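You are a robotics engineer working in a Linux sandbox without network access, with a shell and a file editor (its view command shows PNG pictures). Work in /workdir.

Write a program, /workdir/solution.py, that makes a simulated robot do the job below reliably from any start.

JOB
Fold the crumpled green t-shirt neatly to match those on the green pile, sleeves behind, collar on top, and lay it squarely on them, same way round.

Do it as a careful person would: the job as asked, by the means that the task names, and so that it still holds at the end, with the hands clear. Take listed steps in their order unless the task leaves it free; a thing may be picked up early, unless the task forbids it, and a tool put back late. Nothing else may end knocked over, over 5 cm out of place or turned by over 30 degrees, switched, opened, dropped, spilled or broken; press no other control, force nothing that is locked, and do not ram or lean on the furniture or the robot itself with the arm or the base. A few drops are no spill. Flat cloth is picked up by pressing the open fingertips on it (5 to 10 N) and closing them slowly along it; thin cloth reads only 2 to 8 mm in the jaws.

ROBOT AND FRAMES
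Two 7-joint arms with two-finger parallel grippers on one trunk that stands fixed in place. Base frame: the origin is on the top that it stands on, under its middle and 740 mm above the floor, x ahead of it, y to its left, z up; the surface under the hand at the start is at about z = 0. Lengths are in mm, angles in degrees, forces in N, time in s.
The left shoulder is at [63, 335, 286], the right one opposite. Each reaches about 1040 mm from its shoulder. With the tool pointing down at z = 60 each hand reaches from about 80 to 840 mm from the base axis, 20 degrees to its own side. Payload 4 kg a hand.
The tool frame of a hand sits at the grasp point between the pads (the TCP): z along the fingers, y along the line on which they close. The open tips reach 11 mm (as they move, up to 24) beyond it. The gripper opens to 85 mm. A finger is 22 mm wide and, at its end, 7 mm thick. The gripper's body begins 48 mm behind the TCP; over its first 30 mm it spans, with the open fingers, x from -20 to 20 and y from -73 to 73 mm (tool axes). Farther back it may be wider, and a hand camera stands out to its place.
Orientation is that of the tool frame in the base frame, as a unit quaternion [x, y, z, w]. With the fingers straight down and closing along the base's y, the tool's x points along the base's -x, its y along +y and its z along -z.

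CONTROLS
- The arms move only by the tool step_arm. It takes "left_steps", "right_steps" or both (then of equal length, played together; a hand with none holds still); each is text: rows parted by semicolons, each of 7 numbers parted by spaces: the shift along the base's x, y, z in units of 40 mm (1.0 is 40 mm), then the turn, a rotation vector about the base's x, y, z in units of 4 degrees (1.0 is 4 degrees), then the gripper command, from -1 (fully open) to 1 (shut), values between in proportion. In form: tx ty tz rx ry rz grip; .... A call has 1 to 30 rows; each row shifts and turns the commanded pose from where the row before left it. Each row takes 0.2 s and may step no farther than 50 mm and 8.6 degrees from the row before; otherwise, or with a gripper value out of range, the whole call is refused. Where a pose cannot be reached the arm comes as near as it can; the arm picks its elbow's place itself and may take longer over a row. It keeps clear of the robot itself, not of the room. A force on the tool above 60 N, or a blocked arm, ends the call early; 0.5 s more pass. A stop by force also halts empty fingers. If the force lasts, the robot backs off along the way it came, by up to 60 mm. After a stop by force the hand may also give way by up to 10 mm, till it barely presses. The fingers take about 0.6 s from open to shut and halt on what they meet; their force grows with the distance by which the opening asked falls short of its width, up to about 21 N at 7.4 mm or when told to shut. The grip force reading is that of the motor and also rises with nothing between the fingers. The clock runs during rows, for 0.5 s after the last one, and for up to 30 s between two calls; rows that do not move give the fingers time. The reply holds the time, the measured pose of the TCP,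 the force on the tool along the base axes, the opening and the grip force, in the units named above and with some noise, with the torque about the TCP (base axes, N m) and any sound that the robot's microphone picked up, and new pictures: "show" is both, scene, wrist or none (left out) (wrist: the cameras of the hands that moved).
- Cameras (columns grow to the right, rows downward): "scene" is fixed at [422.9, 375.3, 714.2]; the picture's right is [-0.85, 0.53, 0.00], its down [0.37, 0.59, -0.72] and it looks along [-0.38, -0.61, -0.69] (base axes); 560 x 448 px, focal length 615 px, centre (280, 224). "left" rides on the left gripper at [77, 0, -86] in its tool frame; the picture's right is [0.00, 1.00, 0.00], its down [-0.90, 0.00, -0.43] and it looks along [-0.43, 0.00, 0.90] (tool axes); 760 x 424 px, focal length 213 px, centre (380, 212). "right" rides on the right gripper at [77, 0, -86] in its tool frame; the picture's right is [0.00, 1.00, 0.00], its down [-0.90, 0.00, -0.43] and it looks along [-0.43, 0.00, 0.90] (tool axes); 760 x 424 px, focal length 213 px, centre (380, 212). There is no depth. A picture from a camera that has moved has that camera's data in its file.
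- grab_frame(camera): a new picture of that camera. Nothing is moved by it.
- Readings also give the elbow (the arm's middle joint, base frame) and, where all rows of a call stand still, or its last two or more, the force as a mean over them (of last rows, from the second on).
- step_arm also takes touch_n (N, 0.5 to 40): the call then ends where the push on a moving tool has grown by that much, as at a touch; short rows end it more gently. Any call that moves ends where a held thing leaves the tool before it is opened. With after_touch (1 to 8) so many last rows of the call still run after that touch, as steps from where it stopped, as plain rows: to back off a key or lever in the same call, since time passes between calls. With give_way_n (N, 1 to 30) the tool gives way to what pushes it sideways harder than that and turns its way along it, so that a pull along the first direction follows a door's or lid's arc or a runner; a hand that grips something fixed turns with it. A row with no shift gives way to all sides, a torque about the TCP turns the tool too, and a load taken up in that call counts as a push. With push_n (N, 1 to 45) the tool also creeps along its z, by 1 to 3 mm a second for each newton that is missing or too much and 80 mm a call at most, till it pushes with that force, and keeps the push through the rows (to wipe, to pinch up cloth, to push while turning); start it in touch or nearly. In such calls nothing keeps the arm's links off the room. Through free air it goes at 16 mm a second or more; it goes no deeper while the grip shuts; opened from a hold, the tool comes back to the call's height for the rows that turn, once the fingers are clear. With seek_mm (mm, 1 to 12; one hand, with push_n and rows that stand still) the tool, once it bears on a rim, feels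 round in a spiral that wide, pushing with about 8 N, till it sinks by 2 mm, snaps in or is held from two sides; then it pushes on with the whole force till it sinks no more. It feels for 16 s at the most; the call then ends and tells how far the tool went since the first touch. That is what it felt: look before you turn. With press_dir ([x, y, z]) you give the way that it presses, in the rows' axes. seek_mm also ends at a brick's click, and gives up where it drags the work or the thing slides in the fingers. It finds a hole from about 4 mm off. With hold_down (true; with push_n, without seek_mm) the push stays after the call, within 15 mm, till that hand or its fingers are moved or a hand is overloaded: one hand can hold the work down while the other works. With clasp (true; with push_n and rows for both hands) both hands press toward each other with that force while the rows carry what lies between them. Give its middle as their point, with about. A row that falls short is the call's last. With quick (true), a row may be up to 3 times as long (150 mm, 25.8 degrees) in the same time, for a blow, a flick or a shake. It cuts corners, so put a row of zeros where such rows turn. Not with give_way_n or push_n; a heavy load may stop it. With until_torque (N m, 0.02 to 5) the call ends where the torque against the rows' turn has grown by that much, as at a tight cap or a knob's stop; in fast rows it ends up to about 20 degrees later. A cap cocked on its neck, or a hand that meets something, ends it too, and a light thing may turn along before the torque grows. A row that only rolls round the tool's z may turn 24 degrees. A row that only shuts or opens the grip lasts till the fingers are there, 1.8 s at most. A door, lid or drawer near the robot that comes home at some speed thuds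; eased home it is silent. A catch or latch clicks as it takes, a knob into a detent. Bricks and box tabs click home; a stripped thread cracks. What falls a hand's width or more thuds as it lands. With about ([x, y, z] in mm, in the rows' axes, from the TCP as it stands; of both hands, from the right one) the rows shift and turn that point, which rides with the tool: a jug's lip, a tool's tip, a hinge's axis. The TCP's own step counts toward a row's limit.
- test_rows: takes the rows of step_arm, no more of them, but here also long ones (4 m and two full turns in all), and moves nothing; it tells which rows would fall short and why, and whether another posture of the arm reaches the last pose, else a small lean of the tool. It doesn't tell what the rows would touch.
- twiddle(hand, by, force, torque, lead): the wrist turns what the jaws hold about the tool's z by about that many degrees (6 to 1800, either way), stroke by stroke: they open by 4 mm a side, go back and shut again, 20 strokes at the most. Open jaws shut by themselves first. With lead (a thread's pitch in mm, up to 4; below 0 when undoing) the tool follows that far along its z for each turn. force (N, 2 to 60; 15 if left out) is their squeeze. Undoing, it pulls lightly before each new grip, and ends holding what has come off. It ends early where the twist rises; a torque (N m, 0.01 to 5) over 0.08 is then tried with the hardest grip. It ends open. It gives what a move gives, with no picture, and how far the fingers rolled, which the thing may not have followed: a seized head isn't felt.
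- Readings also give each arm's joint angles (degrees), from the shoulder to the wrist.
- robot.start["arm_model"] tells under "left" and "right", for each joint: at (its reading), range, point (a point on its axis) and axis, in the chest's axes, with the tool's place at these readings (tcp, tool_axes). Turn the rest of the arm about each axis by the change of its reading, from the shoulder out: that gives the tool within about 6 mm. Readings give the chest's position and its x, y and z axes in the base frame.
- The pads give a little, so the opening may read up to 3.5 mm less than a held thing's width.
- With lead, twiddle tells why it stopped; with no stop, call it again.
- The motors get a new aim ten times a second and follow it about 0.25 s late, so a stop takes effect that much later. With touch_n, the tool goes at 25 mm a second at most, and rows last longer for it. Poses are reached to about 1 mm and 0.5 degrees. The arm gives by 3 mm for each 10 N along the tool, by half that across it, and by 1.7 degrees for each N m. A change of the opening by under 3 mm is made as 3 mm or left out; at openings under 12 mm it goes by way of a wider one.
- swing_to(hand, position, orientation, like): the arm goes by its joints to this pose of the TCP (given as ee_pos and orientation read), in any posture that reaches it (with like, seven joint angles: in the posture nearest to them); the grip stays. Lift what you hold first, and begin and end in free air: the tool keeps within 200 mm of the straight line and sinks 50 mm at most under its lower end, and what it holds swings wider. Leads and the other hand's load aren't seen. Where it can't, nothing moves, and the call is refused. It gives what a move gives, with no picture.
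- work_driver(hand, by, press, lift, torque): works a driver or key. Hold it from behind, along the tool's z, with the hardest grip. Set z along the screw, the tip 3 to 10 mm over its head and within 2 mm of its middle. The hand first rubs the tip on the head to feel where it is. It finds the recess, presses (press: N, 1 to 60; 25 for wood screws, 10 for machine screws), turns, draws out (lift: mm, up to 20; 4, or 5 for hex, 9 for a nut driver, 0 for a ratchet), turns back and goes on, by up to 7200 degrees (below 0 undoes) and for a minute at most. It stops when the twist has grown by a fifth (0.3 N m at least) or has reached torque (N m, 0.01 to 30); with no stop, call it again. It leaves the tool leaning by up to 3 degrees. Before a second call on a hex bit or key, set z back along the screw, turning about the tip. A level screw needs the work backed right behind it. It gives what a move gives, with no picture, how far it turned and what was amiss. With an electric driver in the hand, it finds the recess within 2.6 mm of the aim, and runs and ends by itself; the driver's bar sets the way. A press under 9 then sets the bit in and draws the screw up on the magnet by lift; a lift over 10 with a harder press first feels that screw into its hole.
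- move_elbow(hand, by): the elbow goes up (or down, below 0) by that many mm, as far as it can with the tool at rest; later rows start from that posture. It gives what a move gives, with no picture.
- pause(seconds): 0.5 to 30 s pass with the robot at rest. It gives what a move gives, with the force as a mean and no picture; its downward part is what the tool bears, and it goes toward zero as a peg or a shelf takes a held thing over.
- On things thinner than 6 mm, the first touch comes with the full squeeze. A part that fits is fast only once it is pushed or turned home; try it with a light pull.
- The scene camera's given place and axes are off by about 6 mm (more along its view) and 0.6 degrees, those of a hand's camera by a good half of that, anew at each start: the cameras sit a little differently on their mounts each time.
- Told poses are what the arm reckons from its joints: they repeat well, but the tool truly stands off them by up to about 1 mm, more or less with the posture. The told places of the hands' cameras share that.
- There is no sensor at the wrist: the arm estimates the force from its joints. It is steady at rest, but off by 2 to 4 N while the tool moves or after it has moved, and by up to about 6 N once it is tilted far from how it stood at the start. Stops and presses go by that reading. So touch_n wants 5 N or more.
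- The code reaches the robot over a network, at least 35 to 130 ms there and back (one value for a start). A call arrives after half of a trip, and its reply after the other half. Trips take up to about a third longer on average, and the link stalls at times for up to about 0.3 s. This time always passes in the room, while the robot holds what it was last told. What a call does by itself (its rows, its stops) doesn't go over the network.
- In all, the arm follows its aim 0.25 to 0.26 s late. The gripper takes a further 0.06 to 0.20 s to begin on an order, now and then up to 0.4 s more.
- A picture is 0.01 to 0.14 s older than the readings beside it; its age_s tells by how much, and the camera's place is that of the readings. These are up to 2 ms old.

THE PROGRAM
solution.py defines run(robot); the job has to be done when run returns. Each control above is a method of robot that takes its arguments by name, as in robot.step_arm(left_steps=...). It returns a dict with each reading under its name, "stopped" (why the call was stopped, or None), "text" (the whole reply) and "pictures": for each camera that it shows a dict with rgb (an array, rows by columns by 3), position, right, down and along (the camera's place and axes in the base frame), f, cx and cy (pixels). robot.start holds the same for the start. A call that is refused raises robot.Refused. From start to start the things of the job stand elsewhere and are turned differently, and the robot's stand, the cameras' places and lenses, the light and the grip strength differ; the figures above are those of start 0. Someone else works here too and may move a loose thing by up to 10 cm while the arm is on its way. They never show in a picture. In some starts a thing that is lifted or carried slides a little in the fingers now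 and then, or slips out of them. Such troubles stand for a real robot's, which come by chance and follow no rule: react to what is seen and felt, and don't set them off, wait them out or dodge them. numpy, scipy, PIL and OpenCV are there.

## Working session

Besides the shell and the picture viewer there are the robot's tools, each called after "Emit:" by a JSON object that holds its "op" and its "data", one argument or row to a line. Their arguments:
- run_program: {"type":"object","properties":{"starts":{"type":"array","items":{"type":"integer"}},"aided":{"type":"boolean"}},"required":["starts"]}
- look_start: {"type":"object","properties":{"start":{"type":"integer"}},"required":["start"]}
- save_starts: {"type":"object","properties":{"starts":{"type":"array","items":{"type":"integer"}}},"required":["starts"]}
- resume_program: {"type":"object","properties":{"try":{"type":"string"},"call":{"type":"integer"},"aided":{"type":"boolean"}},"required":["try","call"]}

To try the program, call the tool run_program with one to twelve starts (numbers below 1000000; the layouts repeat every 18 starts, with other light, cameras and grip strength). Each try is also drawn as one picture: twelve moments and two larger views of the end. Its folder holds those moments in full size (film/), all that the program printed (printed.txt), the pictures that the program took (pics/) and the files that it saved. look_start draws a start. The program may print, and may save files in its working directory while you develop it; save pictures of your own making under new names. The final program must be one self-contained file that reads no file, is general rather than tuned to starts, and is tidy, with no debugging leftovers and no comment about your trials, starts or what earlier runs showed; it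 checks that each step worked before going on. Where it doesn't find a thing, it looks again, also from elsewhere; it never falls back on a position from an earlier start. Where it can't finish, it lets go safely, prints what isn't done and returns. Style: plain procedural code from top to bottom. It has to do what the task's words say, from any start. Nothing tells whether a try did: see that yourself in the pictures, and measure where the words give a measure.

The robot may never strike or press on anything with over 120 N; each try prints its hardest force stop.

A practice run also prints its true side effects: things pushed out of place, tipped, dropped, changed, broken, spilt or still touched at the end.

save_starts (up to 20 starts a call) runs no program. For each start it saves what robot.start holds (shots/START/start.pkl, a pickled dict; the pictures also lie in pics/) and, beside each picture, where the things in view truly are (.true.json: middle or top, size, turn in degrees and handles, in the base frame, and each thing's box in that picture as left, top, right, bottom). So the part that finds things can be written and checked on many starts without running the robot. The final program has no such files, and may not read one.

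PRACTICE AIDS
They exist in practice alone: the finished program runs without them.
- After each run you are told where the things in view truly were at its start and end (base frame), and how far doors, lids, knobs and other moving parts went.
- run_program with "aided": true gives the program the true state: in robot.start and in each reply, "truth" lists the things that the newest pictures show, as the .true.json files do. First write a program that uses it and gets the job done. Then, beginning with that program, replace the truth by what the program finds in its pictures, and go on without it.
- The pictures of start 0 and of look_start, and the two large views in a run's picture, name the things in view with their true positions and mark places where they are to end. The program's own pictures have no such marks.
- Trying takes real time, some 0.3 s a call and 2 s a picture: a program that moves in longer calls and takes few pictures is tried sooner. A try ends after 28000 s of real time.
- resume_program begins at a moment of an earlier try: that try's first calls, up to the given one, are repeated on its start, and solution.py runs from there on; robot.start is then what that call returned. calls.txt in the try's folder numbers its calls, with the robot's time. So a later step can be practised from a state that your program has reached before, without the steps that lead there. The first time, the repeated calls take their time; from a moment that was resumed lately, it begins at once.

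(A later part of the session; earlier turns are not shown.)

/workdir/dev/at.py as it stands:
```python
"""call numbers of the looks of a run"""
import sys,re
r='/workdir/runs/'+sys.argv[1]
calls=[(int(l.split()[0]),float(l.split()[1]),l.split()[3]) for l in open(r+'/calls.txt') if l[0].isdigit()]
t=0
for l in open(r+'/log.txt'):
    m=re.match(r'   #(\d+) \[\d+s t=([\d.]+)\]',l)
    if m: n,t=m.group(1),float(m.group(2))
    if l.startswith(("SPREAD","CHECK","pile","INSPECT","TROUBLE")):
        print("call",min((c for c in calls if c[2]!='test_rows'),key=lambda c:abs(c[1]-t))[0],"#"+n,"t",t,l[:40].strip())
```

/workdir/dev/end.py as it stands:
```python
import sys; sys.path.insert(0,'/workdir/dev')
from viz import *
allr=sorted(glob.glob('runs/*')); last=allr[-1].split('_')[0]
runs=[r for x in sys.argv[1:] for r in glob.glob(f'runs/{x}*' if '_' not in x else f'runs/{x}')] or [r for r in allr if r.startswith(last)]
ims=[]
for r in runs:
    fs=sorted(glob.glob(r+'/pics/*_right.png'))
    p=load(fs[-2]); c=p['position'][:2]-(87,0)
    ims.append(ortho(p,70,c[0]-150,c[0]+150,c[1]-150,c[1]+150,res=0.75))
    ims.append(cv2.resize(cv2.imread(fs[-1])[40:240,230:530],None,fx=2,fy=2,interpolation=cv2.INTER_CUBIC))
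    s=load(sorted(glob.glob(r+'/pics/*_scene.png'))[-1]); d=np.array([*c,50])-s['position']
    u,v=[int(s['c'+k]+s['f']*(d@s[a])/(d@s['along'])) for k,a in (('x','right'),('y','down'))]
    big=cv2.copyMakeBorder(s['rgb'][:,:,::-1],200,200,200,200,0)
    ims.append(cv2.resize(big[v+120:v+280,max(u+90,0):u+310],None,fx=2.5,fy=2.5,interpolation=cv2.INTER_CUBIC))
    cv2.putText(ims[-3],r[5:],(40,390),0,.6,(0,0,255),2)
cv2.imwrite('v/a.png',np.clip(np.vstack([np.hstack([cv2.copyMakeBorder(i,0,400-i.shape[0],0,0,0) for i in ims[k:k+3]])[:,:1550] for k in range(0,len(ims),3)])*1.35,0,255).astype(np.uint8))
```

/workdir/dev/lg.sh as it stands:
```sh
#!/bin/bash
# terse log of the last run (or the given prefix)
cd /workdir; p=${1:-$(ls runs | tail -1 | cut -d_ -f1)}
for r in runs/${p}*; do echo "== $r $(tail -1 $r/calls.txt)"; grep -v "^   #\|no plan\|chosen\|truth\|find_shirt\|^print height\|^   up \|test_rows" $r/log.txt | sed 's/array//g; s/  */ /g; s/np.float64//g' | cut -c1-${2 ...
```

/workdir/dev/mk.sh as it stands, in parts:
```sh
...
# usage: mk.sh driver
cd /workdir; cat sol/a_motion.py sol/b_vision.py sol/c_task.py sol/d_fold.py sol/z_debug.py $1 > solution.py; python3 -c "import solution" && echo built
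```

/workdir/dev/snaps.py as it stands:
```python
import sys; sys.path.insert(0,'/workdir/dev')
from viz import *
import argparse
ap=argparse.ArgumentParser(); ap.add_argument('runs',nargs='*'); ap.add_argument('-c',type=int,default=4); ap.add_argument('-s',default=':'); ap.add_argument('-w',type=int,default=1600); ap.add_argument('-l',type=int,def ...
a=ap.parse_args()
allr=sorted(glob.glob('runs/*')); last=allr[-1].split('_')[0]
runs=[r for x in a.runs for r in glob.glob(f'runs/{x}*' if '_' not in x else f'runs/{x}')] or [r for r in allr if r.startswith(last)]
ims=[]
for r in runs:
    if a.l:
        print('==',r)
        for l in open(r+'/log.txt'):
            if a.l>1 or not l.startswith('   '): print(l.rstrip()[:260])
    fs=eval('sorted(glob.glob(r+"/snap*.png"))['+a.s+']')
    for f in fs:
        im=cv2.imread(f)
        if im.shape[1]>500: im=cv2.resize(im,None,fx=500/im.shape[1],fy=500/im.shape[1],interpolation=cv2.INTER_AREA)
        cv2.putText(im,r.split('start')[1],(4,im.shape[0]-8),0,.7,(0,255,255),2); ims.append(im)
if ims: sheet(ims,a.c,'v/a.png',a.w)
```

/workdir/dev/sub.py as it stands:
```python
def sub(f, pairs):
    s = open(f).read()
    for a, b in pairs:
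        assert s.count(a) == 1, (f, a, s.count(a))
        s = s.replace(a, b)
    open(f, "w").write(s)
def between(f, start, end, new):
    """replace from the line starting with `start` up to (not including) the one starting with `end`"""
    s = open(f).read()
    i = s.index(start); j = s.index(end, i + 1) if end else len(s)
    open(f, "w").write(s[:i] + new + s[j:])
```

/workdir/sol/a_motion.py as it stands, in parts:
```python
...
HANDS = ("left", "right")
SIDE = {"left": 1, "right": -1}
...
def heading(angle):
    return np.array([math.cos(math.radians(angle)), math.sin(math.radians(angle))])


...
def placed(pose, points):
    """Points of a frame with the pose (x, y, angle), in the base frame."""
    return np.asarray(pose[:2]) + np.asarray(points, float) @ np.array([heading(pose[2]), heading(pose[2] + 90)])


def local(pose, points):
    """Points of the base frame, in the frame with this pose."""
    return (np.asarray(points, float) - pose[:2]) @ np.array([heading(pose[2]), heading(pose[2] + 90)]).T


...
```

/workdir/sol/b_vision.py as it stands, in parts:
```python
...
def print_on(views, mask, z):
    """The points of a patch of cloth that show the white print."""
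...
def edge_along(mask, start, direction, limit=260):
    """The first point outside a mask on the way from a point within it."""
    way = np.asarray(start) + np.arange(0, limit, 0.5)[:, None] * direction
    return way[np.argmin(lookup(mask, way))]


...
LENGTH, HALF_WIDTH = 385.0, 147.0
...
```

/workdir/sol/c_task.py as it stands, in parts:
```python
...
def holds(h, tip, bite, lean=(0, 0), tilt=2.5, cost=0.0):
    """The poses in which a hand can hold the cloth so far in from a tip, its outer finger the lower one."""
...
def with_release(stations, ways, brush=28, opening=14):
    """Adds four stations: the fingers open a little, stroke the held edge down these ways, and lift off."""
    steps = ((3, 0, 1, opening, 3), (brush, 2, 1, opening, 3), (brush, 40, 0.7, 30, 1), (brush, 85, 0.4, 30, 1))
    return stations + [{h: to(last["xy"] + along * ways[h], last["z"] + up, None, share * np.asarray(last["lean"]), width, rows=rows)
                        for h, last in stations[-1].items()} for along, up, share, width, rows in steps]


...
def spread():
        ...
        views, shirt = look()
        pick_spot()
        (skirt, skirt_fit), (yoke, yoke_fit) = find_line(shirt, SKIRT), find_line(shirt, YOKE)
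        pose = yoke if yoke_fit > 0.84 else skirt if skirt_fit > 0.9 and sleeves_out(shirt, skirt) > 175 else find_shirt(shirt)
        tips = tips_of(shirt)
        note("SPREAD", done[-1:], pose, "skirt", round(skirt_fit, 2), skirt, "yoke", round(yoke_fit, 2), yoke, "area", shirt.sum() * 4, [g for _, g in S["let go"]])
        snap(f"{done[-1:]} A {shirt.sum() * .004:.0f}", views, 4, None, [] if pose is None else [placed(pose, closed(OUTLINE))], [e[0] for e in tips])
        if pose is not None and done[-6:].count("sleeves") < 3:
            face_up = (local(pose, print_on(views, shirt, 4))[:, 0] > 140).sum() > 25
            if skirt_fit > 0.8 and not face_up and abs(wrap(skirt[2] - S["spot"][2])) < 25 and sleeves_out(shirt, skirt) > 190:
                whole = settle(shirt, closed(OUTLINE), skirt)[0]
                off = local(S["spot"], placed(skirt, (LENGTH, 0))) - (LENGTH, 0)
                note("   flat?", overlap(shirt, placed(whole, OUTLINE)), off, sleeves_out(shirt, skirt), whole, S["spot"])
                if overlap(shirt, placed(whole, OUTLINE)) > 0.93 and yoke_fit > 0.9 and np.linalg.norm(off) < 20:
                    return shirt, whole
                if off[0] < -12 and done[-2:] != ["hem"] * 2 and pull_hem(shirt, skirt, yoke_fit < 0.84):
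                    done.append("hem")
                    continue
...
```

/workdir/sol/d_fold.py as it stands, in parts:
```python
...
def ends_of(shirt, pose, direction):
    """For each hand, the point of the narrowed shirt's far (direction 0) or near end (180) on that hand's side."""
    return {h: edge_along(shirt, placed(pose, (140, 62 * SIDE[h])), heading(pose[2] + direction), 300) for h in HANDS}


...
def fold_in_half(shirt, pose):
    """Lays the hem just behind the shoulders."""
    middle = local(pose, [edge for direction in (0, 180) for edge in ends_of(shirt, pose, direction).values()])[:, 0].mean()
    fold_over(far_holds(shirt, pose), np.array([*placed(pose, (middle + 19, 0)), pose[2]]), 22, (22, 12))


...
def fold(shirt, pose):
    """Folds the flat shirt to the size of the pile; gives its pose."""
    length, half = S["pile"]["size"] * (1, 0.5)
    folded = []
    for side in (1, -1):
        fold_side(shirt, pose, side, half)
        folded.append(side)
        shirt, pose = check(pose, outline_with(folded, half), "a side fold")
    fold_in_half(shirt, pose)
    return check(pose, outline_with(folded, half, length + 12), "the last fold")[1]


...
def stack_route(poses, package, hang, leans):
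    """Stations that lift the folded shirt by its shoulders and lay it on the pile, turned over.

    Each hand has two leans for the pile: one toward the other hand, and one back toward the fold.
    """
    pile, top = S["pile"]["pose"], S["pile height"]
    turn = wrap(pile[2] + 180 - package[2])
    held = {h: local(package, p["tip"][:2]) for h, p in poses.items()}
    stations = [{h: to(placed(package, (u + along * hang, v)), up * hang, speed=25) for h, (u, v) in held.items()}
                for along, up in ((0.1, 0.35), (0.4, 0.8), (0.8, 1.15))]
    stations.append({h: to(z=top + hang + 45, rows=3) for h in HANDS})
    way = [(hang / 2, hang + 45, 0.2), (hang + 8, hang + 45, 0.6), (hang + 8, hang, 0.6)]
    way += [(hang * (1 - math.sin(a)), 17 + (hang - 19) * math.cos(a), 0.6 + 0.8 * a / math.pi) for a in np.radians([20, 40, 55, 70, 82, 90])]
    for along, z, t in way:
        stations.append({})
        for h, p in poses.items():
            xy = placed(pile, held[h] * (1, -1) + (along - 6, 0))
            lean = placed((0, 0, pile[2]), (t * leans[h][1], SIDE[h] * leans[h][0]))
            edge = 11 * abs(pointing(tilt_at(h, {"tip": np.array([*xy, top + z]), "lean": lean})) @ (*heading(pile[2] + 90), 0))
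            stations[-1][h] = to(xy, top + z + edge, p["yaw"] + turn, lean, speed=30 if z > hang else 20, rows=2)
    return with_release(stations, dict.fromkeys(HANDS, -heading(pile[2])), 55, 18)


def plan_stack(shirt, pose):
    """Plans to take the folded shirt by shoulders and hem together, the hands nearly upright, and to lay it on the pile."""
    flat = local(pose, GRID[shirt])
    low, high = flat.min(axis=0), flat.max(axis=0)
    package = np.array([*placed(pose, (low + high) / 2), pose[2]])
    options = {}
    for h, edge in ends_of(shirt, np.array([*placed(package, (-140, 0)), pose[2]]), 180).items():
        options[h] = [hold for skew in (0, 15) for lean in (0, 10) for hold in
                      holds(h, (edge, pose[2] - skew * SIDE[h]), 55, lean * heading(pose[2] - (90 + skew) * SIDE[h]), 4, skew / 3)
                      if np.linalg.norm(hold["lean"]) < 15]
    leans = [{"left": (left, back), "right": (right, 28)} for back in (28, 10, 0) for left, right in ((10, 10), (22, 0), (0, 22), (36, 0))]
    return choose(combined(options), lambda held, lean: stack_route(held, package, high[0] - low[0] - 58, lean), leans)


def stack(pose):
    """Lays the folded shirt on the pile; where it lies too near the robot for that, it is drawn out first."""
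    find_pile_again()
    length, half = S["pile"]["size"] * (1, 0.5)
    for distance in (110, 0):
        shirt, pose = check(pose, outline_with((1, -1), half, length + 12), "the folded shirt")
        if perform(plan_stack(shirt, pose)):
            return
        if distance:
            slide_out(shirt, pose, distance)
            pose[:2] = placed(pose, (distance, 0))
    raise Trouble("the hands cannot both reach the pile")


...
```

```bash
cd /workdir/dev; cat t5.py; cat fake.py | head -60
```

```text
from fake import *
def layout(gy,gx):
    rb=setup('../runs/042_start1/maps.pkl'); dy=gy+432; dx=gx-284
    for k in ("things","room"): S[k]=np.roll(S[k],(dx//2,dy//2),(0,1))
    S["walls"]=np.minimum(688+dx-GRID[...,0],GRID[...,1]-(gy-208)); 
    for h in HANDS:
        own, other, trunk = (np.linalg.norm(GRID - at, axis=2) for at in (SHOULDER[h][:2], SHOULDER[OTHER[h]][:2], (0, 0)))
        S["low"][h] = np.minimum.reduce([own - 165, 710 - own, other - 150, trunk - 125, S["walls"] - 55, GRID[..., 0] - 140])
        S["high"][h] = np.minimum.reduce([own - 150, 800 - own, other - 170, trunk - 140, S["walls"] - 60, GRID[..., 0] - 115])
    S["pile"].update(pose=np.array([gx,gy,180.]),size=np.array([197,177.]),top=60,mask=np.roll(S["pile"]["mask"],(dx//2,dy//2),(0,1)))
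    S["things"][:45]=False
    map_room(np.zeros_like(S["things"]),[S["pile"]["mask"]])
    del S["spot"]; pick_spot(); rest(rb); return rb
LAY=((-632,284),(-582,334),(-482,284),(-482,334),(-432,284),(-432,334),(-382,334),(-332,284),(-282,284))
if __name__=="__main__":
  for gy,gx in LAY:
    print("==",gy,gx,end=" "); rb=layout(gy,gx); pose=S["spot"].copy()
    pk=lambda d:(drawn(placed(pose+(d,0,0),outline_with([1,-1],88,203))),pose+(d,0,0))
    for name,f in [x for x in (("+",lambda:fold_side(drawn(placed(pose,OUTLINE)),pose,1,88)),("-",lambda:fold_side(drawn(placed(pose,OUTLINE)),pose,-1,88)),("B",lambda:fold_in_half(drawn(placed(pose,outline_with([1,-1],88))),pose)),("T",lambda:perform(plan_stack(*pk(0)))),("S",lambda:slide_out(*pk(0),110)),("U",lambda:perform(plan_stack(*pk(110))))) if x[0] in sys.argv[1]]:
        rest(rb); t=time.time(); print(name,end="")
        try: f()
        except Trouble as e: print(e)
"""offline stand-in: follows rows with the solution's own arm model"""
import sys,time,pickle; sys.path.insert(0,'/workdir')
import solution as M
from solution import *
np.set_printoptions(precision=0,suppress=True,linewidth=200)
M.note=lambda *a: print(*a)
M.log=lambda tag: None
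M.snap=lambda *a,**k: None
START=pickle.load(open('/workdir/shots/0/start.pkl','rb'))
class Fake:
    class Refused(Exception): pass
    start=START
    def __init__(s): s.j={h:np.array(START[h+"_joint angles"]) for h in HANDS}; s.g={h:85. for h in HANDS}; s.rows=0; s.wall=999
    def reply(s,text=""):
        r={"stopped":None,"text":text,"pictures":START["pictures"]}
        for h in HANDS:
            p,a,t,R=linkage(h,s.j[h]); r[h+"_ee_pos"]=t; r[h+"_orientation"]=Rot.from_matrix(R).as_quat(); r[h+"_joint angles"]=list(s.j[h]); r[h+"_finger_gap"]=max(s.g[h],2.5); r[h+"_elbow"]=p[3]
        return r
    def sim(s,kw,commit):
        short=False
        for h in HANDS:
            if h+"_steps" in kw:
                rows=np.array([[float(x) for x in r.split()] for r in kw[h+"_steps"].split(";")])
                t0=linkage(h,s.j[h])[2]
                arms=postures(h,rows); j=S["predicted"][h]
                miss=np.linalg.norm(linkage(h,j)[2]-t0-40*rows[:,:3].sum(0))
                if miss>6: short=True
                if commit:
                    s.j[h]=j; s.g[h]=42.5*(1-rows[-1,6]); s.wall=min(s.wall,min(off_walls(a) for a in arms))
        if commit: s.rows+=len(rows)
        return short
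    def step_arm(s,**kw):
        keep=dict(S.get("predicted",{})); r=s.reply("out of reach" if s.sim(kw,True) else ""); S["predicted"]=keep; return r
    def test_rows(s,**kw): return {"text":"fall short" if s.sim(kw,False) else ""}
    def swing_to(s,hand,position,orientation,like):
        from scipy.optimize import least_squares
        R=Rot.from_quat(orientation).as_matrix()
        def f(q):
            p,a,t,T=linkage(hand,q); return np.r_[(t-position),300*rotation_vector(R@T.T),0.02*(q-like)]
        s.j[hand]=least_squares(f,np.array(like,float)).x; return s.reply()
def put(rb,poses):
    for h,p in poses.items():
        toward=azimuth(h,p["tip"]); A=attitude(p["yaw"],p["lean"])
        S["reply"]=rb.swing_to(h,p["tip"]-TIP*A[:,2],Rot.from_matrix(A).as_quat(),np.array([-SIDE[h]*toward,15,0,80,0,85,SIDE[h]*wrap(toward+180-p["yaw"])]))
        S["pose"][h]=dict(measured(h),gap=85.)
def setup(maps):
    S.clear(); rb=Fake(); M.begin(rb); S.update(pickle.load(open(maps,'rb'))); rest(rb); return rb
def rest(rb):
    c=placed(S["spot"],(195,0)); put(rb,{h:upright(c+(0,150*SIDE[h]),400) for h in HANDS}); rb.rows=0; rb.wall=999
def explain(poses,stations):
    for st in [{}]+stations:
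        poses={h:arrived(poses[h],st[h]) if h in st else poses[h] for h in HANDS}
        out=[];arms=[]
        for h in HANDS:
            p=poses[h]; arm,own=plain_arm(h,p); arms.append(arm)
            out.append(f"{h[0]} {p['tip']} y{p['yaw']:.0f} l{tilt_at(h,p)} "+("UNREACH" if arm is None else f"wall {off_walls(arm):.0f} trunk {off_trunk(arm):.0f} tw {2*(170-abs(p['yaw']-azimuth(h,p['tip'])-180)):.0f}"))
        print("    "," | ".join(out),"| apart",None if any(a is None for a in arms) else round(apart(*arms)))
```

```bash
cd /workdir/dev; sed -i 's/    S\["things"\]\[:45\]=False/    S["things"][:45]=False; S["pile height"]=60/; s/88,203/88,210/' t5.py; timeout 550 python3 t5.py BTU 2>&1 | tail -40
```

```text
== -582 334 spot [ 236. -164.    0.] 17
B   chosen 34 -30 32 [(270, array([ -3., -10.])), (90, array([-2., 10.]))]
T   chosen 60 -17 32 [(255, array([  1., -11.])), (105, array([4., 1.]))]
U   chosen 84 -17 32 [(255, array([ 4., -1.])), (105, array([ 1., 11.]))]
== -482 284 spot [212. -60.   0.] 24
B   chosen 38 -30 32 [(270, array([ -3., -10.])), (90, array([-2., 10.]))]
T   chosen 70 -15 27 [(255, array([ 4., -1.])), (90, array([4., 9.]))]
U   chosen 76 -16 26 [(90, array([  4., -10.])), (90, array([ 4., 10.]))]
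== -482 334 spot [260. -60.   0.] 16
B   test_rows 14 fall short
   test_rows 14 fall short
   test_rows 14 fall short
   test_rows 14 fall short
   chosen 37 -24 34 [(270, array([ -3., -10.])), (90, array([-2., 10.]))]
T   chosen 84 -20 34 [(255, array([ 4., -1.])), (105, array([ 1., 11.]))]
U   chosen 84 -20 34 [(255, array([ 4., -1.])), (105, array([ 1., 11.]))]
== -432 284 spot [212. -12.   0.] 24
B   chosen 37 -30 32 [(270, array([ -3., -10.])), (90, array([-2., 10.]))]
T   chosen 68 -15 25 [(90, array([  4., -10.])), (90, array([ 4., 10.]))]
U   chosen 67 -15 25 [(90, array([  4., -10.])), (90, array([ 4., 10.]))]
== -432 334 spot [260. -12.   0.] 16
B   chosen 37 -32 34 [(270, array([ -3., -10.])), (90, array([-2., 10.]))]
T   chosen 81 -21 35 [(255, array([ 4., -1.])), (105, array([ 1., 11.]))]
U   chosen 81 -21 35 [(255, array([ 4., -1.])), (105, array([ 1., 11.]))]
== -382 334 spot [260.  36.   0.] 16
B   test_rows 14 fall short
   test_rows 14 fall short
   test_rows 14 fall short
   test_rows 14 fall short
   chosen 37 -24 34 [(270, array([ -3., -10.])), (90, array([-2., 10.]))]
T   chosen 67 -21 35 [(255, array([ 4., -1.])), (105, array([ 1., 11.]))]
U   chosen 67 -21 35 [(255, array([ 4., -1.])), (105, array([ 1., 11.]))]
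== -332 284 spot [212.  84.   0.] 24
B   chosen 37 -30 32 [(270, array([ -3., -10.])), (90, array([-2., 10.]))]
T   chosen 61 -17 31 [(255, array([ 4., -1.])), (105, array([ 1., 11.]))]
U   chosen 61 -17 31 [(255, array([ 4., -1.])), (105, array([ 1., 11.]))]
== -282 284 spot [212. 140.   0.] 24
B   chosen 32 -27 29 [(270, array([ -3., -10.])), (90, array([-2., 10.]))]
T   chosen 30 -13 25 [(255, array([5., 2.])), (90, array([ 4., 10.]))]
U   chosen 61 -15 29 [(255, array([ 4., -1.])), (105, array([ 1., 11.]))]
```

```bash
cd /workdir/dev; sed -i 's/  for gy,gx in LAY:/  for gy,gx in LAY[:int(sys.argv[2]) if len(sys.argv)>2 else 9]:/' t5.py; timeout 550 python3 t5.py BTU 1 2>&1 | tail
```

```text
== -632 284 spot [ 212. -212.    0.] 26
B   chosen 32 -20 22 [(270, array([ -3., -10.])), (90, array([-2., 10.]))]
T   no plan 0 0
U   chosen 41 -15 25 [(90, array([  4., -10.])), (90, array([ 4., 10.]))]
```

Emit:
{"op": "run_program", "data": {
  "starts": [12,1],
  "aided": true
}}

```text
start 12: the program ran to its end; ended at 542 s after 194 calls; force stops 0; side effects: none; picture: runs/054_start12/film.png
truly, at the start (base frame, mm): green t-shirt middle [209.0, 19.0, 22.0], its own corners (two of the hem, then the upper outer ends) [[149.0, -22.0, 17.0], [155.0, 10.0, 2.0], [210.0, -10.0, 1.0], [165.0, 127.0, 1.0]], the middle of its top edge [245.0, 31.0, 4.0], 24% lying open; folded purple t-shirt middle [554.0, -146.0, 30.0], turned -89.0 degrees; peg basket middle [575.0, 410.0, 25.0], turned -90.0 degrees; folded purple t-shirt middle [560.0, -152.0, 10.0], turned -91.0 degrees; folded green t-shirt middle [284.0, -282.0, 51.0], turned -90.0 degrees; folded green t-shirt middle [279.0, -281.0, 30.0], turned -89.0 degrees; folded green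 t-shirt middle [285.0, -287.0, 10.0], turned -91.0 degrees; guest tray middle [305.0, 630.0, 13.0], turned -90.0 degrees
truly, at the end (base frame, mm): green t-shirt middle [303.0, -304.0, 74.0], its own corners (two of the hem, then the upper outer ends) [[346.0, -265.0, 70.0], [388.0, -302.0, 70.0], [322.0, -254.0, 71.0], [347.0, -330.0, 75.0]], the middle of its top edge [391.0, -282.0, 65.0], 26% lying open; folded green t-shirt middle [284.0, -282.0, 51.0], turned -90.0 degrees; folded purple t-shirt middle [554.0, -146.0, 30.0], turned -89.0 degrees; folded green t-shirt middle [279.0, -281.0, 30.0], turned -89.0 degrees; folded purple t-shirt middle [560.0, -152.0, 10.0], turned -91.0 degrees; folded green t-shirt middle [285.0, -287.0, 10.0], turned -91.0 degrees; peg basket middle [575.0, 410.0, 25.0], turned -90.0 degrees; guest tray middle [305.0, 632.0, 13.0], turned -90.0 degrees
Starting over: the shirt does not lie squarely on the pile
Not done: the shirt is not folded on the pile.

start 1: the program ran to its end; ended at 217 s after 80 calls; force stops 0; side effects: none; picture: runs/054_start1/film.png
truly, at the start (base frame, mm): green t-shirt middle [280.0, -36.0, 22.0], its own corners (two of the hem, then the upper outer ends) [[221.0, -77.0, 17.0], [226.0, -46.0, 2.0], [281.0, -64.0, 1.0], [234.0, 71.0, 1.0]], the middle of its top edge [316.0, -22.0, 4.0], 23% lying open; folded purple t-shirt middle [554.0, -296.0, 30.0], turned -89.0 degrees; folded green t-shirt middle [284.0, -432.0, 51.0], turned -90.0 degrees; folded purple t-shirt middle [560.0, -302.0, 10.0], turned -91.0 degrees; folded green t-shirt middle [279.0, -431.0, 30.0], turned -89.0 degrees; folded green t-shirt middle [285.0, -437.0, 10.0], turned -91.0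 degrees; peg basket middle [575.0, 260.0, 25.0], turned -90.0 degrees
truly, at the end (base frame, mm): green t-shirt middle [347.0, 74.0, 12.0], its own corners (two of the hem, then the upper outer ends) [[321.0, -117.0, 3.0], [315.0, 99.0, 1.0], [370.0, 317.0, 4.0], [320.0, -128.0, 12.0]], the middle of its top edge [407.0, 87.0, 2.0], 39% lying open; folded green t-shirt middle [284.0, -432.0, 51.0], turned -90.0 degrees; folded purple t-shirt middle [554.0, -296.0, 30.0], turned -89.0 degrees; folded green t-shirt middle [279.0, -431.0, 30.0], turned -89.0 degrees; folded green t-shirt middle [285.0, -437.0, 10.0], turned -91.0 degrees; folded purple t-shirt middle [560.0, -302.0, 10.0], turned -91.0 degrees; guest tray middle [305.0, 480.0, 13.0], turned -90.0 degrees; peg basket middle [575.0, 260.0, 25.0], turned -90.0 degrees
Starting over: the cloth slipped out of the fingers
Not done: the shirt is not folded on the pile.
```

```bash
cd /workdir; dev/lg.sh; python3 dev/snaps.py -c 8 -w 2000; cp v/a.png v/c.png; python3 dev/end.py
```

```text
== runs/054_start1 80 216.9 s step_arm
pile 51 (([ 281.3, -432.1, -178.5]), ([193.9, 177. ]))
spot [212. -12. 0.] 26
SPREAD [] None skirt 0.44 [ -20.6 -150.4 32.2] yoke 0.35 [338.9 24.5 220.5] area 25768 []
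drag_out left (([179. , 34.1]), -4.7323036832935985, (0.0016846005142483467))
SPREAD ['drag'] None skirt 0.83 [117.7 293.2 318.5] yoke 0.5 [429.5 115.3 175.3] area 50204 [2.7]
drag_out right (([295.8, -63. ]), 76.81525823863458, (0.014888566163353711))
SPREAD ['drag'] None skirt 0.56 [ 25.4 33.1 344.9] yoke 0.57 [424.8 -24.6 161.9] area 40368 [2.7]
lay_out [([260. , 186.9]), ([ 260. , -210.9])] span 409 398 [2.7, 2.7]
SPREAD ['open'] [100.5 -10.4 8. ] skirt 0.98 [100.5 -10.4 8. ] yoke 0.51 [252.8 30.6 336.2] area 76692 [2.7, 2.7]
drag_out right (([238.4, 199.2]), -38.41369720609183)
SPREAD ['drag'] None skirt 0.64 [671.3 39.7 190. ] yoke 0.53 [269.5 4.8 354.7] area 38904 [3.2]
lay_out [([260. , 186.5]), ([ 260. , -210.5])] span 388 397 [2.4, 2.7]
SPREAD ['open'] None skirt 0.66 [620. -56.3 182.7] yoke 0.78 [ 430.1 -141.7 147.8] area 68112 [2.4, 2.7]
TROUBLE the cloth slipped out of the fingers
== runs/054_start12 194 541.8 s step_arm
pile 57 (([ 286., -281., -180.]), ([194., 176.]))
spot [212. 124. 0.] 26
SPREAD [] None skirt 0.49 [ -86.9 -109.7 33.2] yoke 0.37 [266. 76.4 221.3] area 26720 []
drag_out left (([109. , 94.2]), -10.572134473739752, 0)
ELBOW OFF left 32 [ 44.9 15.8 -42.9 135.6 23.4 36.6 -175. ] [58.5, 12.6, -25.6, 135.9, 14.8, 34.8, -175.5]
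SPREAD ['drag'] None skirt 0.64 [ 55.6 167.8 17. ] yoke 0.65 [256.9 272.2 -0.2] area 46280 [3.3]
drag_out left (([341.8, 83. ]), 77.15092551832687, 0)
SPREAD ['drag'] None skirt 0.58 [663.3 280. 182.3] yoke 0.54 [261.3 338.1 355.2] area 42800 [2.3]
MISSED NIP ['left']
lay_out [([260. , 311.9]), ([260. , -63.9])] span 406 376 [2.6, 2.6]
SPREAD ['open'] None skirt 0.63 [ 72.4 246.1 321.8] yoke 0.59 [416.7 152.9 196.9] area 58424 [2.6, 2.6]
lay_out [([260. , 342.4]), ([260. , -94.4])] span 415 437 [2.3, 2.3]
SPREAD ['open'] None skirt 0.59 [615. 186.8 177.6] yoke 0.5 [366.2 139.9 182.1] area 42404 [2.3, 2.3]
drag_out right (([ 251.7, -103. ]), 75.32472035869971, 0)
SPREAD ['drag'] None skirt 0.49 [623.6 59.5 168.8] yoke 0.69 [214.1 51.4 3.2] area 46640 [2.3]
drag_out left (([273.6, 326.9]), -67.65031252574728, 0)
SPREAD ['drag'] None skirt 0.58 [665.4 235.9 164. ] yoke 0.57 [258.9 237.7 3.7] area 61600 [2.3]
lay_out [([260., 344.]), ([260., -96.])] span 468 440 [2.3, 2.3]
SPREAD ['open'] None skirt 0.63 [626.4 109.1 179.6] yoke 0.72 [411.4 10.1 141.9] area 65880 [2.3, 2.3]
lay_out [([260. , 324.7]), ([260. , -76.7])] span 412 401 [2.3, 2.3]
SPREAD ['open'] [ 98.2 162.2 350.5] skirt 0.97 [ 98.2 162.2 350.5] yoke 0.51 [439.4 6.6 140.5] area 76616 [2.3, 2.3]
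 flat? 0.6107440200872208 [-119.1 -25.5] 199.78208349018317 [ 97.3 151.9 351.6] [212. 124. 0.]
pull_hem {'left': ([497. , 215.4]), 'right': ([461.4, -8.3])} True
SPREAD ['hem'] [220.6 141.5 -1.7] skirt 0.98 [220.6 141.5 -1.7] yoke 0.84 [221.3 114.1 0.5] area 110628 [2.0, 1.7]
drag_out left (([302.1, -80.5]), 76.9038243664651)
SPREAD ['drag'] None skirt 0.56 [ 26.8 233.9 9.4] yoke 0.59 [421.2 276.6 179.2] area 45140 [1.7]
lay_out [([252., 334.]), ([252., -70.])] span 443 404 [2.0, 2.3]
SPREAD ['open'] [112.9 138. -0.7] skirt 0.98 [112.9 138. -0.7] yoke 0.53 [455. 237.4 217. ] area 87256 [2.0, 2.3]
 flat? 0.7266491829735727 [-99.1 9.3] 216.3927037197896 [114.3 143.7 -1.7] [212. 124. 0.]
pull_hem {'left': ([499.2, 249.3]), 'right': ([497.5, 23.3])} True
SPREAD ['hem'] [211.3 126.6 360.2] skirt 0.98 [210.9 113.1 0.6] yoke 0.91 [211.3 126.6 360.2] area 115012 [1.7, 2.0]
 flat? 0.9478957915831663 [-1.1 -7.2] 216.06308005220825 [209.6 122.7 -0.9] [212. 124. 0.]
CHECK a side fold [214. 128.2 -2.1] 0.94 0.947 50:-126/88 110:-224/86 180:-146/85 250:-145/87 310:-143/87 370:-139/79 u 2/389
CHECK a side fold [215.8 128. -1.6] 0.93 0.932 50:-87/88 110:-87/85 180:-85/83 250:-85/83 310:-84/83 370:-80/74 u 1/388
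CHECK the last fold [219.4 127.7 -1.4] 0.97 0.949 50:-87/88 110:-87/85 180:-83/83 u 1/209
pile 57 (([ 286.3, -281.8, -179. ]), ([195. , 176.6]))
felt 59.250869283741864 57
CHECK the folded shirt [218.8 126.7 -0.7] 0.97 0.946 50:-86/88 110:-87/87 180:-84/82 u 1/208
INSPECT 86 57 494 534 overhang 34 shift [-41.7 34.8]
TROUBLE the shirt does not lie squarely on the pile
```

View /workdir/v/c.png

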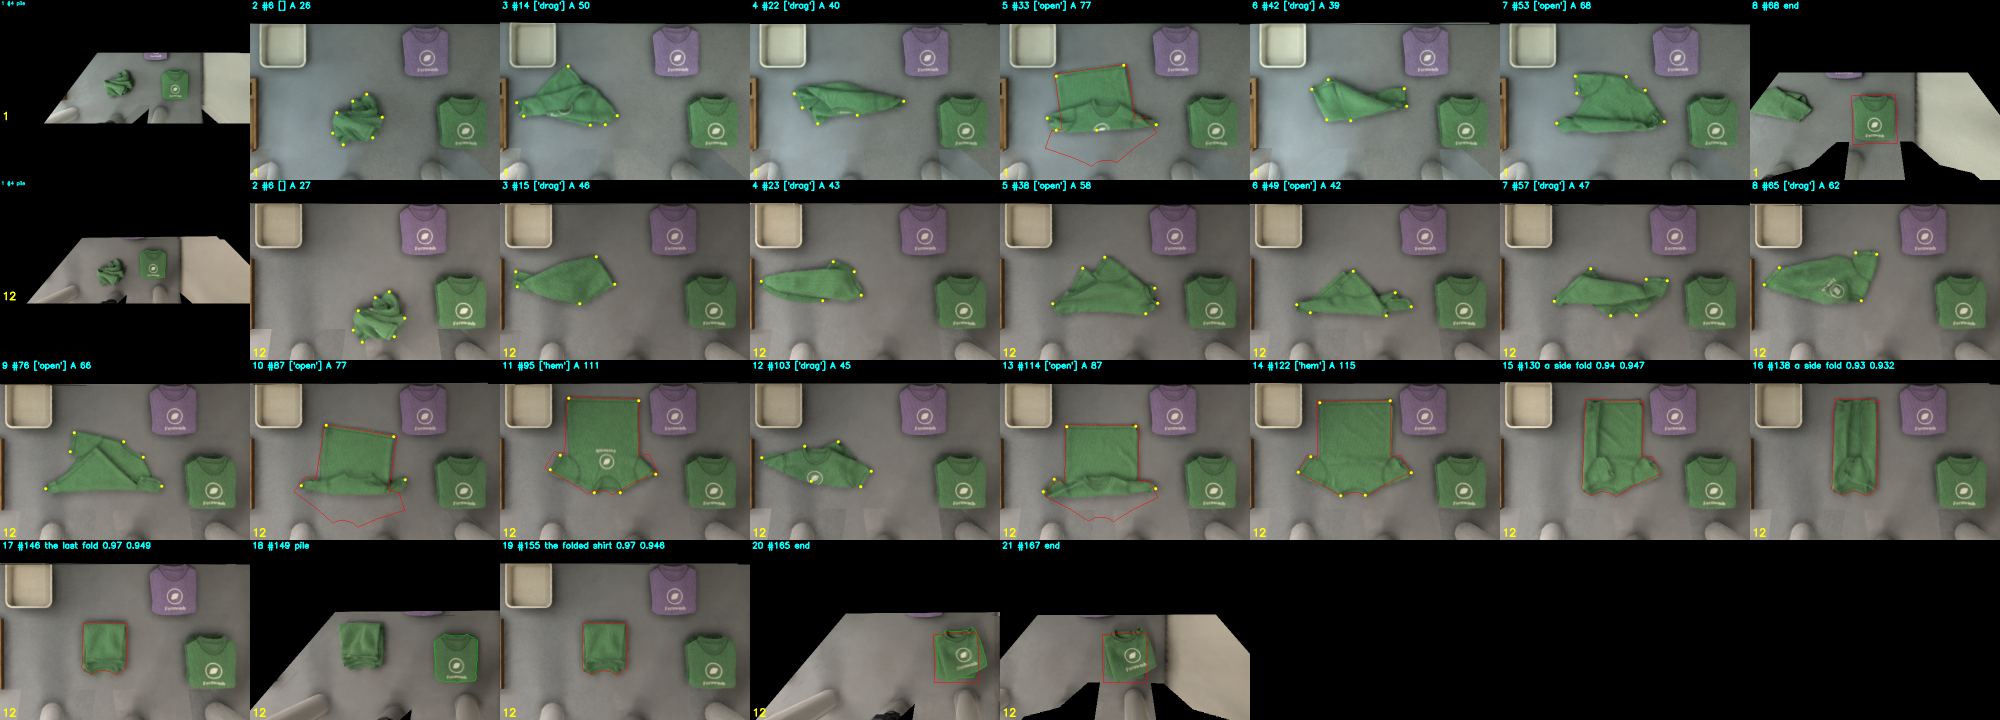

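View /workdir/v/a.png

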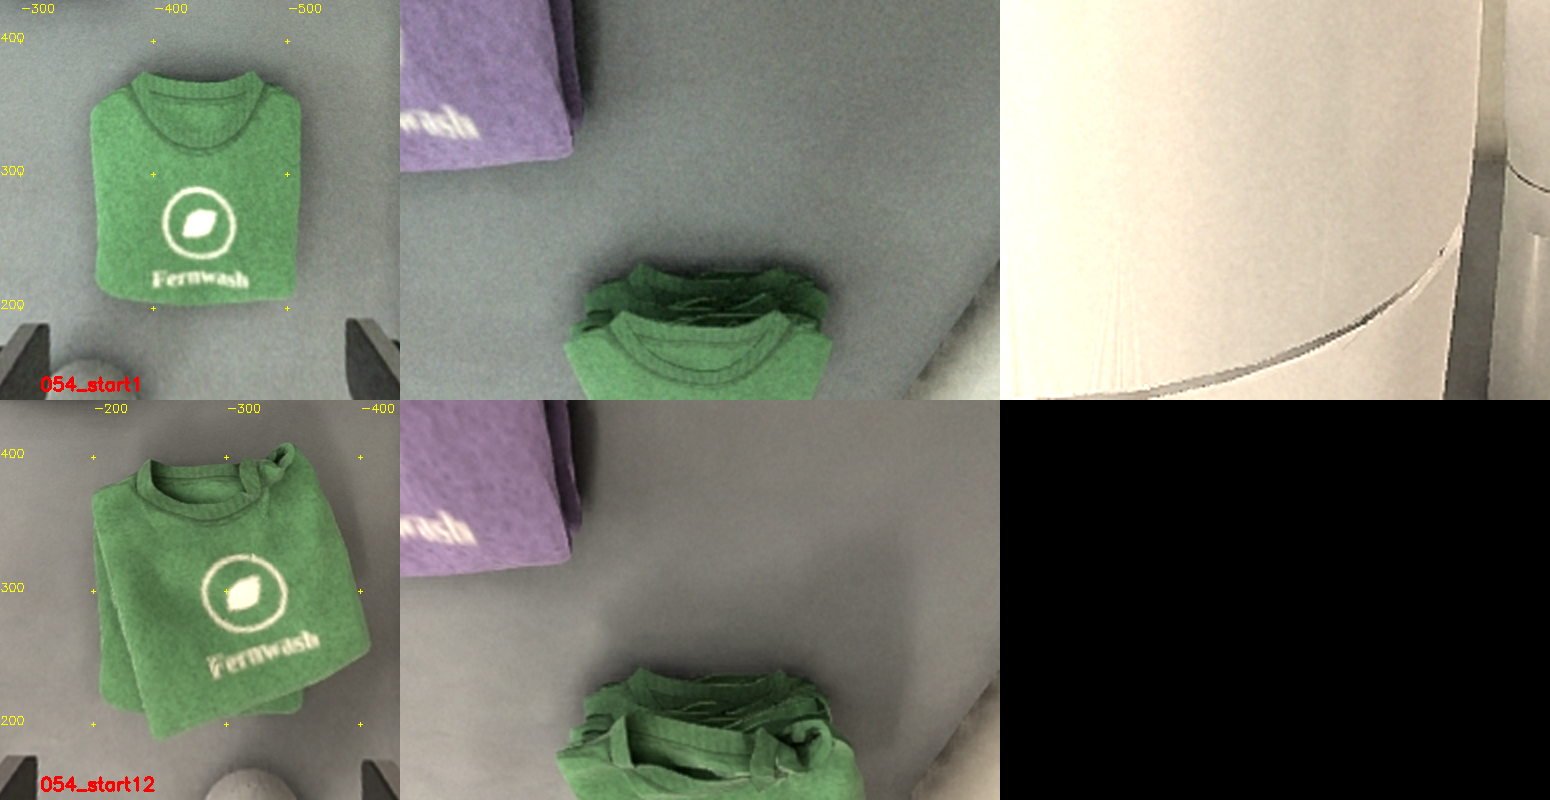

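```bash
cd /workdir; sed 's/  */ /g' runs/054_start12/log.txt | tail -22 | cut -c1-230; echo; sed 's/  */ /g; s/ e [^|]*|/ |/g' runs/054_start1/log.txt | tail -24 | cut -c1-200; python3 dev/at.py 054_start12 | tail -8
```

```text
 #154 [1075s t=501.0] l [407. 274. 401.] y180 l[0. 0.] g85.1 F[ 1. -1. -3.] e 4 j 7 5 -2 80 0 95 -9 | r [406. -27. 400.] y180 l[-0. -0.] g84.8 F[-2. -1. -1.] e 47 j 26 23 -27 58 11 101 -50 |
 truth [[279, 140, 13], [267, 96, 14], [301, 159, 15], [294, 84, 7]] neck [230.0, 125.0, 2.0] open 0.29 top 37.0
 #155 [1076s t=503.1] l [407. 274. 401.] y180 l[0. 0.] g85.1 F[ 1. -0. -3.] e 4 j 7 5 -2 80 0 95 -9 | r [406. -27. 400.] y180 l[-0. -0.] g84.8 F[-1. -0. -0.] e -1 j 43 21 3 59 -1 100 -40 |
CHECK the folded shirt [218.8 126.7 -0.7] 0.97 0.946 50:-86/88 110:-87/87 180:-84/82 u 1/208
 chosen 60 -15 29 [(254, array([ 3.9, -1.1])), (104, array([ 1.4, 10.7]))]
 #156 [1081s t=507.6] l [248. 183. 101.] y254 l[ 4. -1.] g64.0 F[-0. -0. -3.] e 9 j 36 8 -5 141 6 28 -120 | r [258. 70. 100.] y104 l[ 2. 10.] g64.0 F[-1. -1. 0.] e -15 j 67 26 8 113 -14 32 -124 |
 #157 [1081s t=508.7] l [248. 184. 33.] y254 l[0. 2.] g64.4 F[ 1. 0. -2.] e 9 j 39 24 -2 142 9 16 -124 | r [257. 70. 32.] y104 l[ 1. 10.] g64.0 F[-1. 0. -0.] e -8 j 64 34 4 117 -18 21 -120 |
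 #158 [1088s t=510.8] l [252. 181. -0.] y255 l[-1. 3.] g66.0 F[ 2. -1. 10.] e 3 j 41 31 1 142 9 10 -124 | r [258. 71. -0.] y104 l[ 2. 10.] g64.4 F[-2. -0. 6.] e -2 j 62 38 2 118 -20 15 -118 |
 #159 [1105s t=513.5] l [278. 175. 12.] y254 l[ 3. -0.] g4.0 F[-1. -0. -3.] e 1 j 39 28 2 142 10 6 -121 | r [286. 78. 13.] y104 l[ 2. 11.] g7.9 F[-0. 1. 0.] e -4 j 60 38 3 114 -19 20 -116 |
 #160 [1138s t=520.3] l [ 207. -234. 258.] y256 l[-13. -22.] g4.0 F[ 3. -1. -2.] e 51 j 50 29 -21 81 -12 57 -138 | r [ 200. -331. 254.] y106 l[-21. -1.] g7.6 F[-0. 0. 0.] e 14 j 28 -4 26 120 2 84 -76 |
 #161 [1164s t=524.5] l [ 337. -232. 82.] y256 l[-27. -22.] g4.0 F[-0. -1. -1.] e 74 j 35 58 -24 66 -17 60 -115 | r [ 331. -328. 78.] y106 l[-28. -0.] g7.6 F[0. 1. 7.] e -74 j 18 37 26 110 -13 65 -58 |
 #162 [1180s t=527.3] l [ 392. -231. 167.] y256 l[-11. -9.] g29.7 F[ 1. -1. -2.] e 31 j 48 54 -13 46 -4 80 -131 | r [ 384. -328. 161.] y106 l[-11. -0.] g30.0 F[-1. -0. -1.] e -52 j 22 21 29 109 -10 64 -63 |
 #163 [1182s t=531.1] l [441. 334. 301.] y180 l[ 0. -0.] g85.1 F[ 0. 1. -2.] e 26 j -17 11 -20 92 4 78 -3 | r [ 297. -236. 290.] y180 l[-4. -2.] g85.1 F[-0. -1. 1.] e 7 j 34 -3 12 108 1 80 -23 |
 #164 [1184s t=532.8] l [441. 334. 301.] y180 l[ 0. -0.] g85.1 F[-0. 1. -2.] e 25 j -17 11 -20 92 4 78 -3 | r [ 298. -326. 290.] y180 l[-8. -0.] g85.1 F[-2. 0. 0.] e 11 j 25 -4 22 109 1 82 -2 |
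 #165 [1185s t=536.0] l [441. 334. 301.] y180 l[ 0. -0.] g85.1 F[-0. 1. -2.] e 25 j -17 11 -20 92 4 78 -3 | r [ 298. -326. 290.] y180 l[-8. -0.] g85.1 F[-1. -0. 0.] e 0 j -5 -3 -6 108 0 82 0 |
print height 86 0.9489264206118518
INSPECT 86 57 494 534 overhang 34 shift [-41.7 34.8]
TROUBLE the shirt does not lie squarely on the pile
 #166 [1187s t=538.4] l [441. 334. 301.] y180 l[ 0. -0.] g85.1 F[-0. 1. -2.] e 25 j -17 11 -20 92 4 78 -3 | r [ 298. -326. 290.] y180 l[-8. -0.] g85.1 F[-2. -0. 0.] e 0 j -5 -3 -6 108 0 82 0 |
 #167 [1188s t=539.6] l [441. 334. 301.] y180 l[ 0. -0.] g85.1 F[-0. 1. -2.] e 25 j -17 11 -20 92 4 78 -3 | r [ 297. -282. 230.] y180 l[-3. -1.] g85.1 F[-0. 0. 0.] e -2 j 0 -2 -11 119 0 66 -11 |
 truth [[346, -265, 70], [388, -302, 70], [322, -254, 71], [347, -330, 75]] neck [391.0, -282.0, 65.0] open 0.26 top 100.0
 #168 [1190s t=541.8] l [441. 334. 301.] y180 l[ 0. -0.] g85.1 F[ 0. 1. -2.] e 25 j -17 11 -20 92 4 78 -3 | r [ 447. -282. 150.] y180 l[-25. 0.] g85.1 F[-0. -1. -0.] e 36 j -2 39 -12 83 4 84 -10 |

 #52 [380s t=169.6] l [260. 206. 96.] y169 l[0. 1.] g30.5 F[-0. -3. -2.] | r [ 260. -229. 96.] y329 l[-0. -0.] g30.5 F[ 2. 2. -0.] |
 #53 [386s t=173.9] l [407. 139. 399.] y180 l[0. 1.] g85.3 F[-2. -1. -2.] | r [ 408. -163. 400.] y180 l[0. 0.] g85.3 F[-0. 1. 0.] |
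 truth [[302, -21, 2], [262, 180, 4], [462, 90, 6], [305, -235, 14]] neck [416.0, -138.0, 2.0] open 0.58 top 42.0
 find_shirt [(np.float64(0.54), array([ 430.1, -142.4, 148.1])), (np.float64(0.67), array([150.7, -56. , 2.5]))]
SPREAD ['open'] None skirt 0.66 [620. -56.3 182.7] yoke 0.78 [ 430.1 -141.7 147.8] area 68112 [2.4, 2.7]
 chosen 5 -18 35 [(145, array([-1.4, -2.1])), (346, array([-4.2, 3.6]))]
 #54 [391s t=180.8] l [452. 104. 99.] y146 l[-1. -2.] g31.3 F[-1. -1. 0.] | r [ 274. -245. 100.] y346 l[-5. 4.] g31.3 F[-0. 0. 1.] |
 #55 [393s t=181.8] l [452. 104. 31.] y146 l[-1. -2.] g31.6 F[-0. -1. 1.] | r [ 274. -245. 32.] y346 l[-5. 4.] g31.3 F[-0. 1. 2.] |
 #56 [398s t=183.7] l [452. 103. 0.] y146 l[-1. -2.] g31.6 F[-1. 0. 6.] | r [ 275. -245. 3.] y346 l[-6. 3.] g32.1 F[-2. 2. 13.] |
 #57 [410s t=186.3] l [445. 93. 14.] y146 l[-1. -1.] g2.4 F[ 0. -1. -1.] | r [ 278. -232. 16.] y346 l[-4. 4.] g4.9 F[1. 2. 1.] |
 #58 [418s t=188.7] l [444. 93. 379.] y146 l[0. 0.] g2.4 F[-0. -2. -1.] | r [ 278. -232. 380.] y346 l[ 0. -0.] g4.9 F[-0. 1. 1.] |
 #59 [425s t=191.0] l [383. 171. 378.] y173 l[0. 1.] g2.4 F[-2. -1. 0.] | r [ 383. -195. 380.] y338 l[-0. -0.] g4.9 F[1. 2. 0.] |
 #60 [436s t=193.8] l [383. 215. 378.] y173 l[0. 1.] g2.4 F[-1. 2. -1.] | r [ 383. -238. 379.] y338 l[-0. 0.] g0.0 F[0. 1. 1.] |
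 #61 [441s t=195.5] l [382. 187. 378.] y173 l[0. 1.] g2.4 F[-2. 1. 0.] | r [ 383. -211. 380.] y338 l[-0. -0.] g0.0 F[0. 2. 1.] |
TROUBLE the cloth slipped out of the fingers
 #62 [445s t=197.5] l [382. 187. 378.] y173 l[0. 1.] g2.4 F[-2. 1. 0.] | r [ 383. -211. 379.] y339 l[-0. -0.] g30.0 F[1. 2. 1.] |
 #63 [449s t=199.1] l [382. 187. 378.] y173 l[0. 1.] g2.4 F[-2. 1. 0.] | r [ 383. -211. 379.] y338 l[-0. -0.] g30.0 F[1. 2. 1.] |
 #64 [451s t=200.0] l [382. 187. 378.] y173 l[0. 1.] g2.4 F[-2. 1. 0.] | r [ 383. -211. 379.] y339 l[-0. -0.] g30.0 F[2. 3. 1.] |
 #65 [463s t=204.9] l [348. 60. 541.] y137 l[ 11. -11.] g2.4 F[-1. -0. -1.] | r [ 332. -407. 299.] y165 l[0. 0.] g85.3 F[1. 2. 0.] |
 #66 [482s t=211.4] l [347. 321. 13.] y177 l[ 0. -0.] g2.4 F[-0. -2. -1.] | r [ 332. -406. 299.] y165 l[0. 0.] g85.3 F[1. 2. 1.] |
 #67 [488s t=213.6] l [348. 336. 98.] y177 l[ 0. -0.] g29.7 F[-1. -0. -2.] | r [ 332. -406. 299.] y165 l[0. 0.] g85.3 F[1. 2. 1.] |
 #68 [490s t=215.4] l [340. 334. 301.] y180 l[ 0. -0.] g85.3 F[-2. -0. -3.] | r [ 292. -433. 229.] y180 l[0. 0.] g85.3 F[ 0. 2. -0.] |
 truth [[321, -117, 3], [315, 99, 1], [370, 317, 4], [320, -128, 12]] neck [407.0, 87.0, 2.0] open 0.39 top 28.0
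 #69 [492s t=216.9] l [341. 334. 301.] y180 l[ 0. -0.] g85.3 F[-2. 0. -2.] | r [ 441. -433. 149.] y180 l[-25. 0.] g85.3 F[1. 1. 1.] |
call 144 #122 t 404.6 SPREAD ['hem'] [211.3 126.6 360.2] skirt
call 153 #130 t 433.2 CHECK a side fold [214.  128.2  -2.1] 0.
call 162 #138 t 461.5 CHECK a side fold [215.8 128.   -1.6] 0.
call 171 #146 t 484.4 CHECK the last fold [219.4 127.7  -1.4]
call 174 #149 t 492.1 pile 57 (array([ 286.3, -281.8, -179. ])
call 180 #155 t 503.1 CHECK the folded shirt [218.8 126.7  -0.
call 191 #165 t 536.0 INSPECT 86 57 494 534 overhang 34 shift
call 191 #165 t 536.0 TROUBLE the shirt does not lie squarely
```

```bash
cd /workdir; grep "   up" runs/054_start1/log.txt | cut -c1-100; python3 - <<'E'
import sys; sys.path.insert(0,'dev')
from sub import *
sub('sol/d_fold.py',[('middle + 19','middle + 15'),('-heading(pile[2])), 55, 18)','-heading(pile[2])), 55, 36)'),
('''length + 12), "the last fold")''','''length + 8), "the last fold")'''),('''length + 12), "the folded shirt")''','''length + 8), "the folded shirt")''')])
between('sol/d_fold.py','    options = {}\n    for h, edge in ends_of(shirt, np.array','    leans = [{"left"','''    options, hang = {h: [] for h in HANDS}, LENGTH - 38 - (high[0] - low[0])
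    for h, skew, lean in itertools.product(HANDS, (0, 15), (0, 10)):
        grip, inward = placed(package, ((high[0] - low[0]) / 2 - hang, 68 * SIDE[h])), pose[2] - skew * SIDE[h]
        edge = edge_along(shirt, grip, -heading(inward)) - 3 * heading(inward)
        found = holds(h, (edge, inward), np.linalg.norm(grip - edge) + 2, lean * heading(inward - 90 * SIDE[h]), 4, skew / 3)
        options[h] += [hold for hold in found if np.linalg.norm(hold["lean"]) < 15]
''')
sub('sol/d_fold.py',[('high[0] - low[0] - 58','hang')])
sub('sol/c_task.py',[('''    steps = ((3, 0, 1, opening, 3), (brush, 2, 1, opening, 3), (brush, 40, 0.7, 30, 1), (brush, 85, 0.4, 30, 1))
''','''    rise, wide = 0.4 * (opening - 14), max(opening, 30)
    steps = ((3, rise, 1, opening, 3), (brush, rise + 2, 1, opening, 3), (brush, 40, 0.7, wide, 1), (brush, 85, 0.4, wide, 1))
'''),
('''            face_up = (local(pose, print_on(views, shirt, 4))[:, 0] > 140).sum() > 25
''','''            top_edge = local(pose, edge_along(shirt, placed(pose, (250, 0)), -heading(pose[2])))[0]
            face_up = (local(pose, print_on(views, shirt, 4))[:, 0] > top_edge + 55).sum() > 25
''')])
E
grep -n "def nip" -A22 sol/c_task.py | grep -n width
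```

```text
   up True {'left': (array([ 264.5, -218.8]), 85.9844057454858), 'right': (array([238.4, 199.2]), -3
5:163-    width, floor = poses[hands[0]]["width"], poses[hands[0]]["tip"][2]
9:167-        move([{h: to(ends[h] - (width / 2 - 2) * inward[h], floor + 32, gap=width) for h in hands}])
11:169-        while pressing and not play([{h: to(z=touch_height(poses[h], width) - 1 - more / 4, speed=6) for h in pressing}], touch_n=14):
13:171-        rise = {h: touch_height(poses[h], 4) - touch_height(poses[h], width) + 0.8 for h in hands}
```

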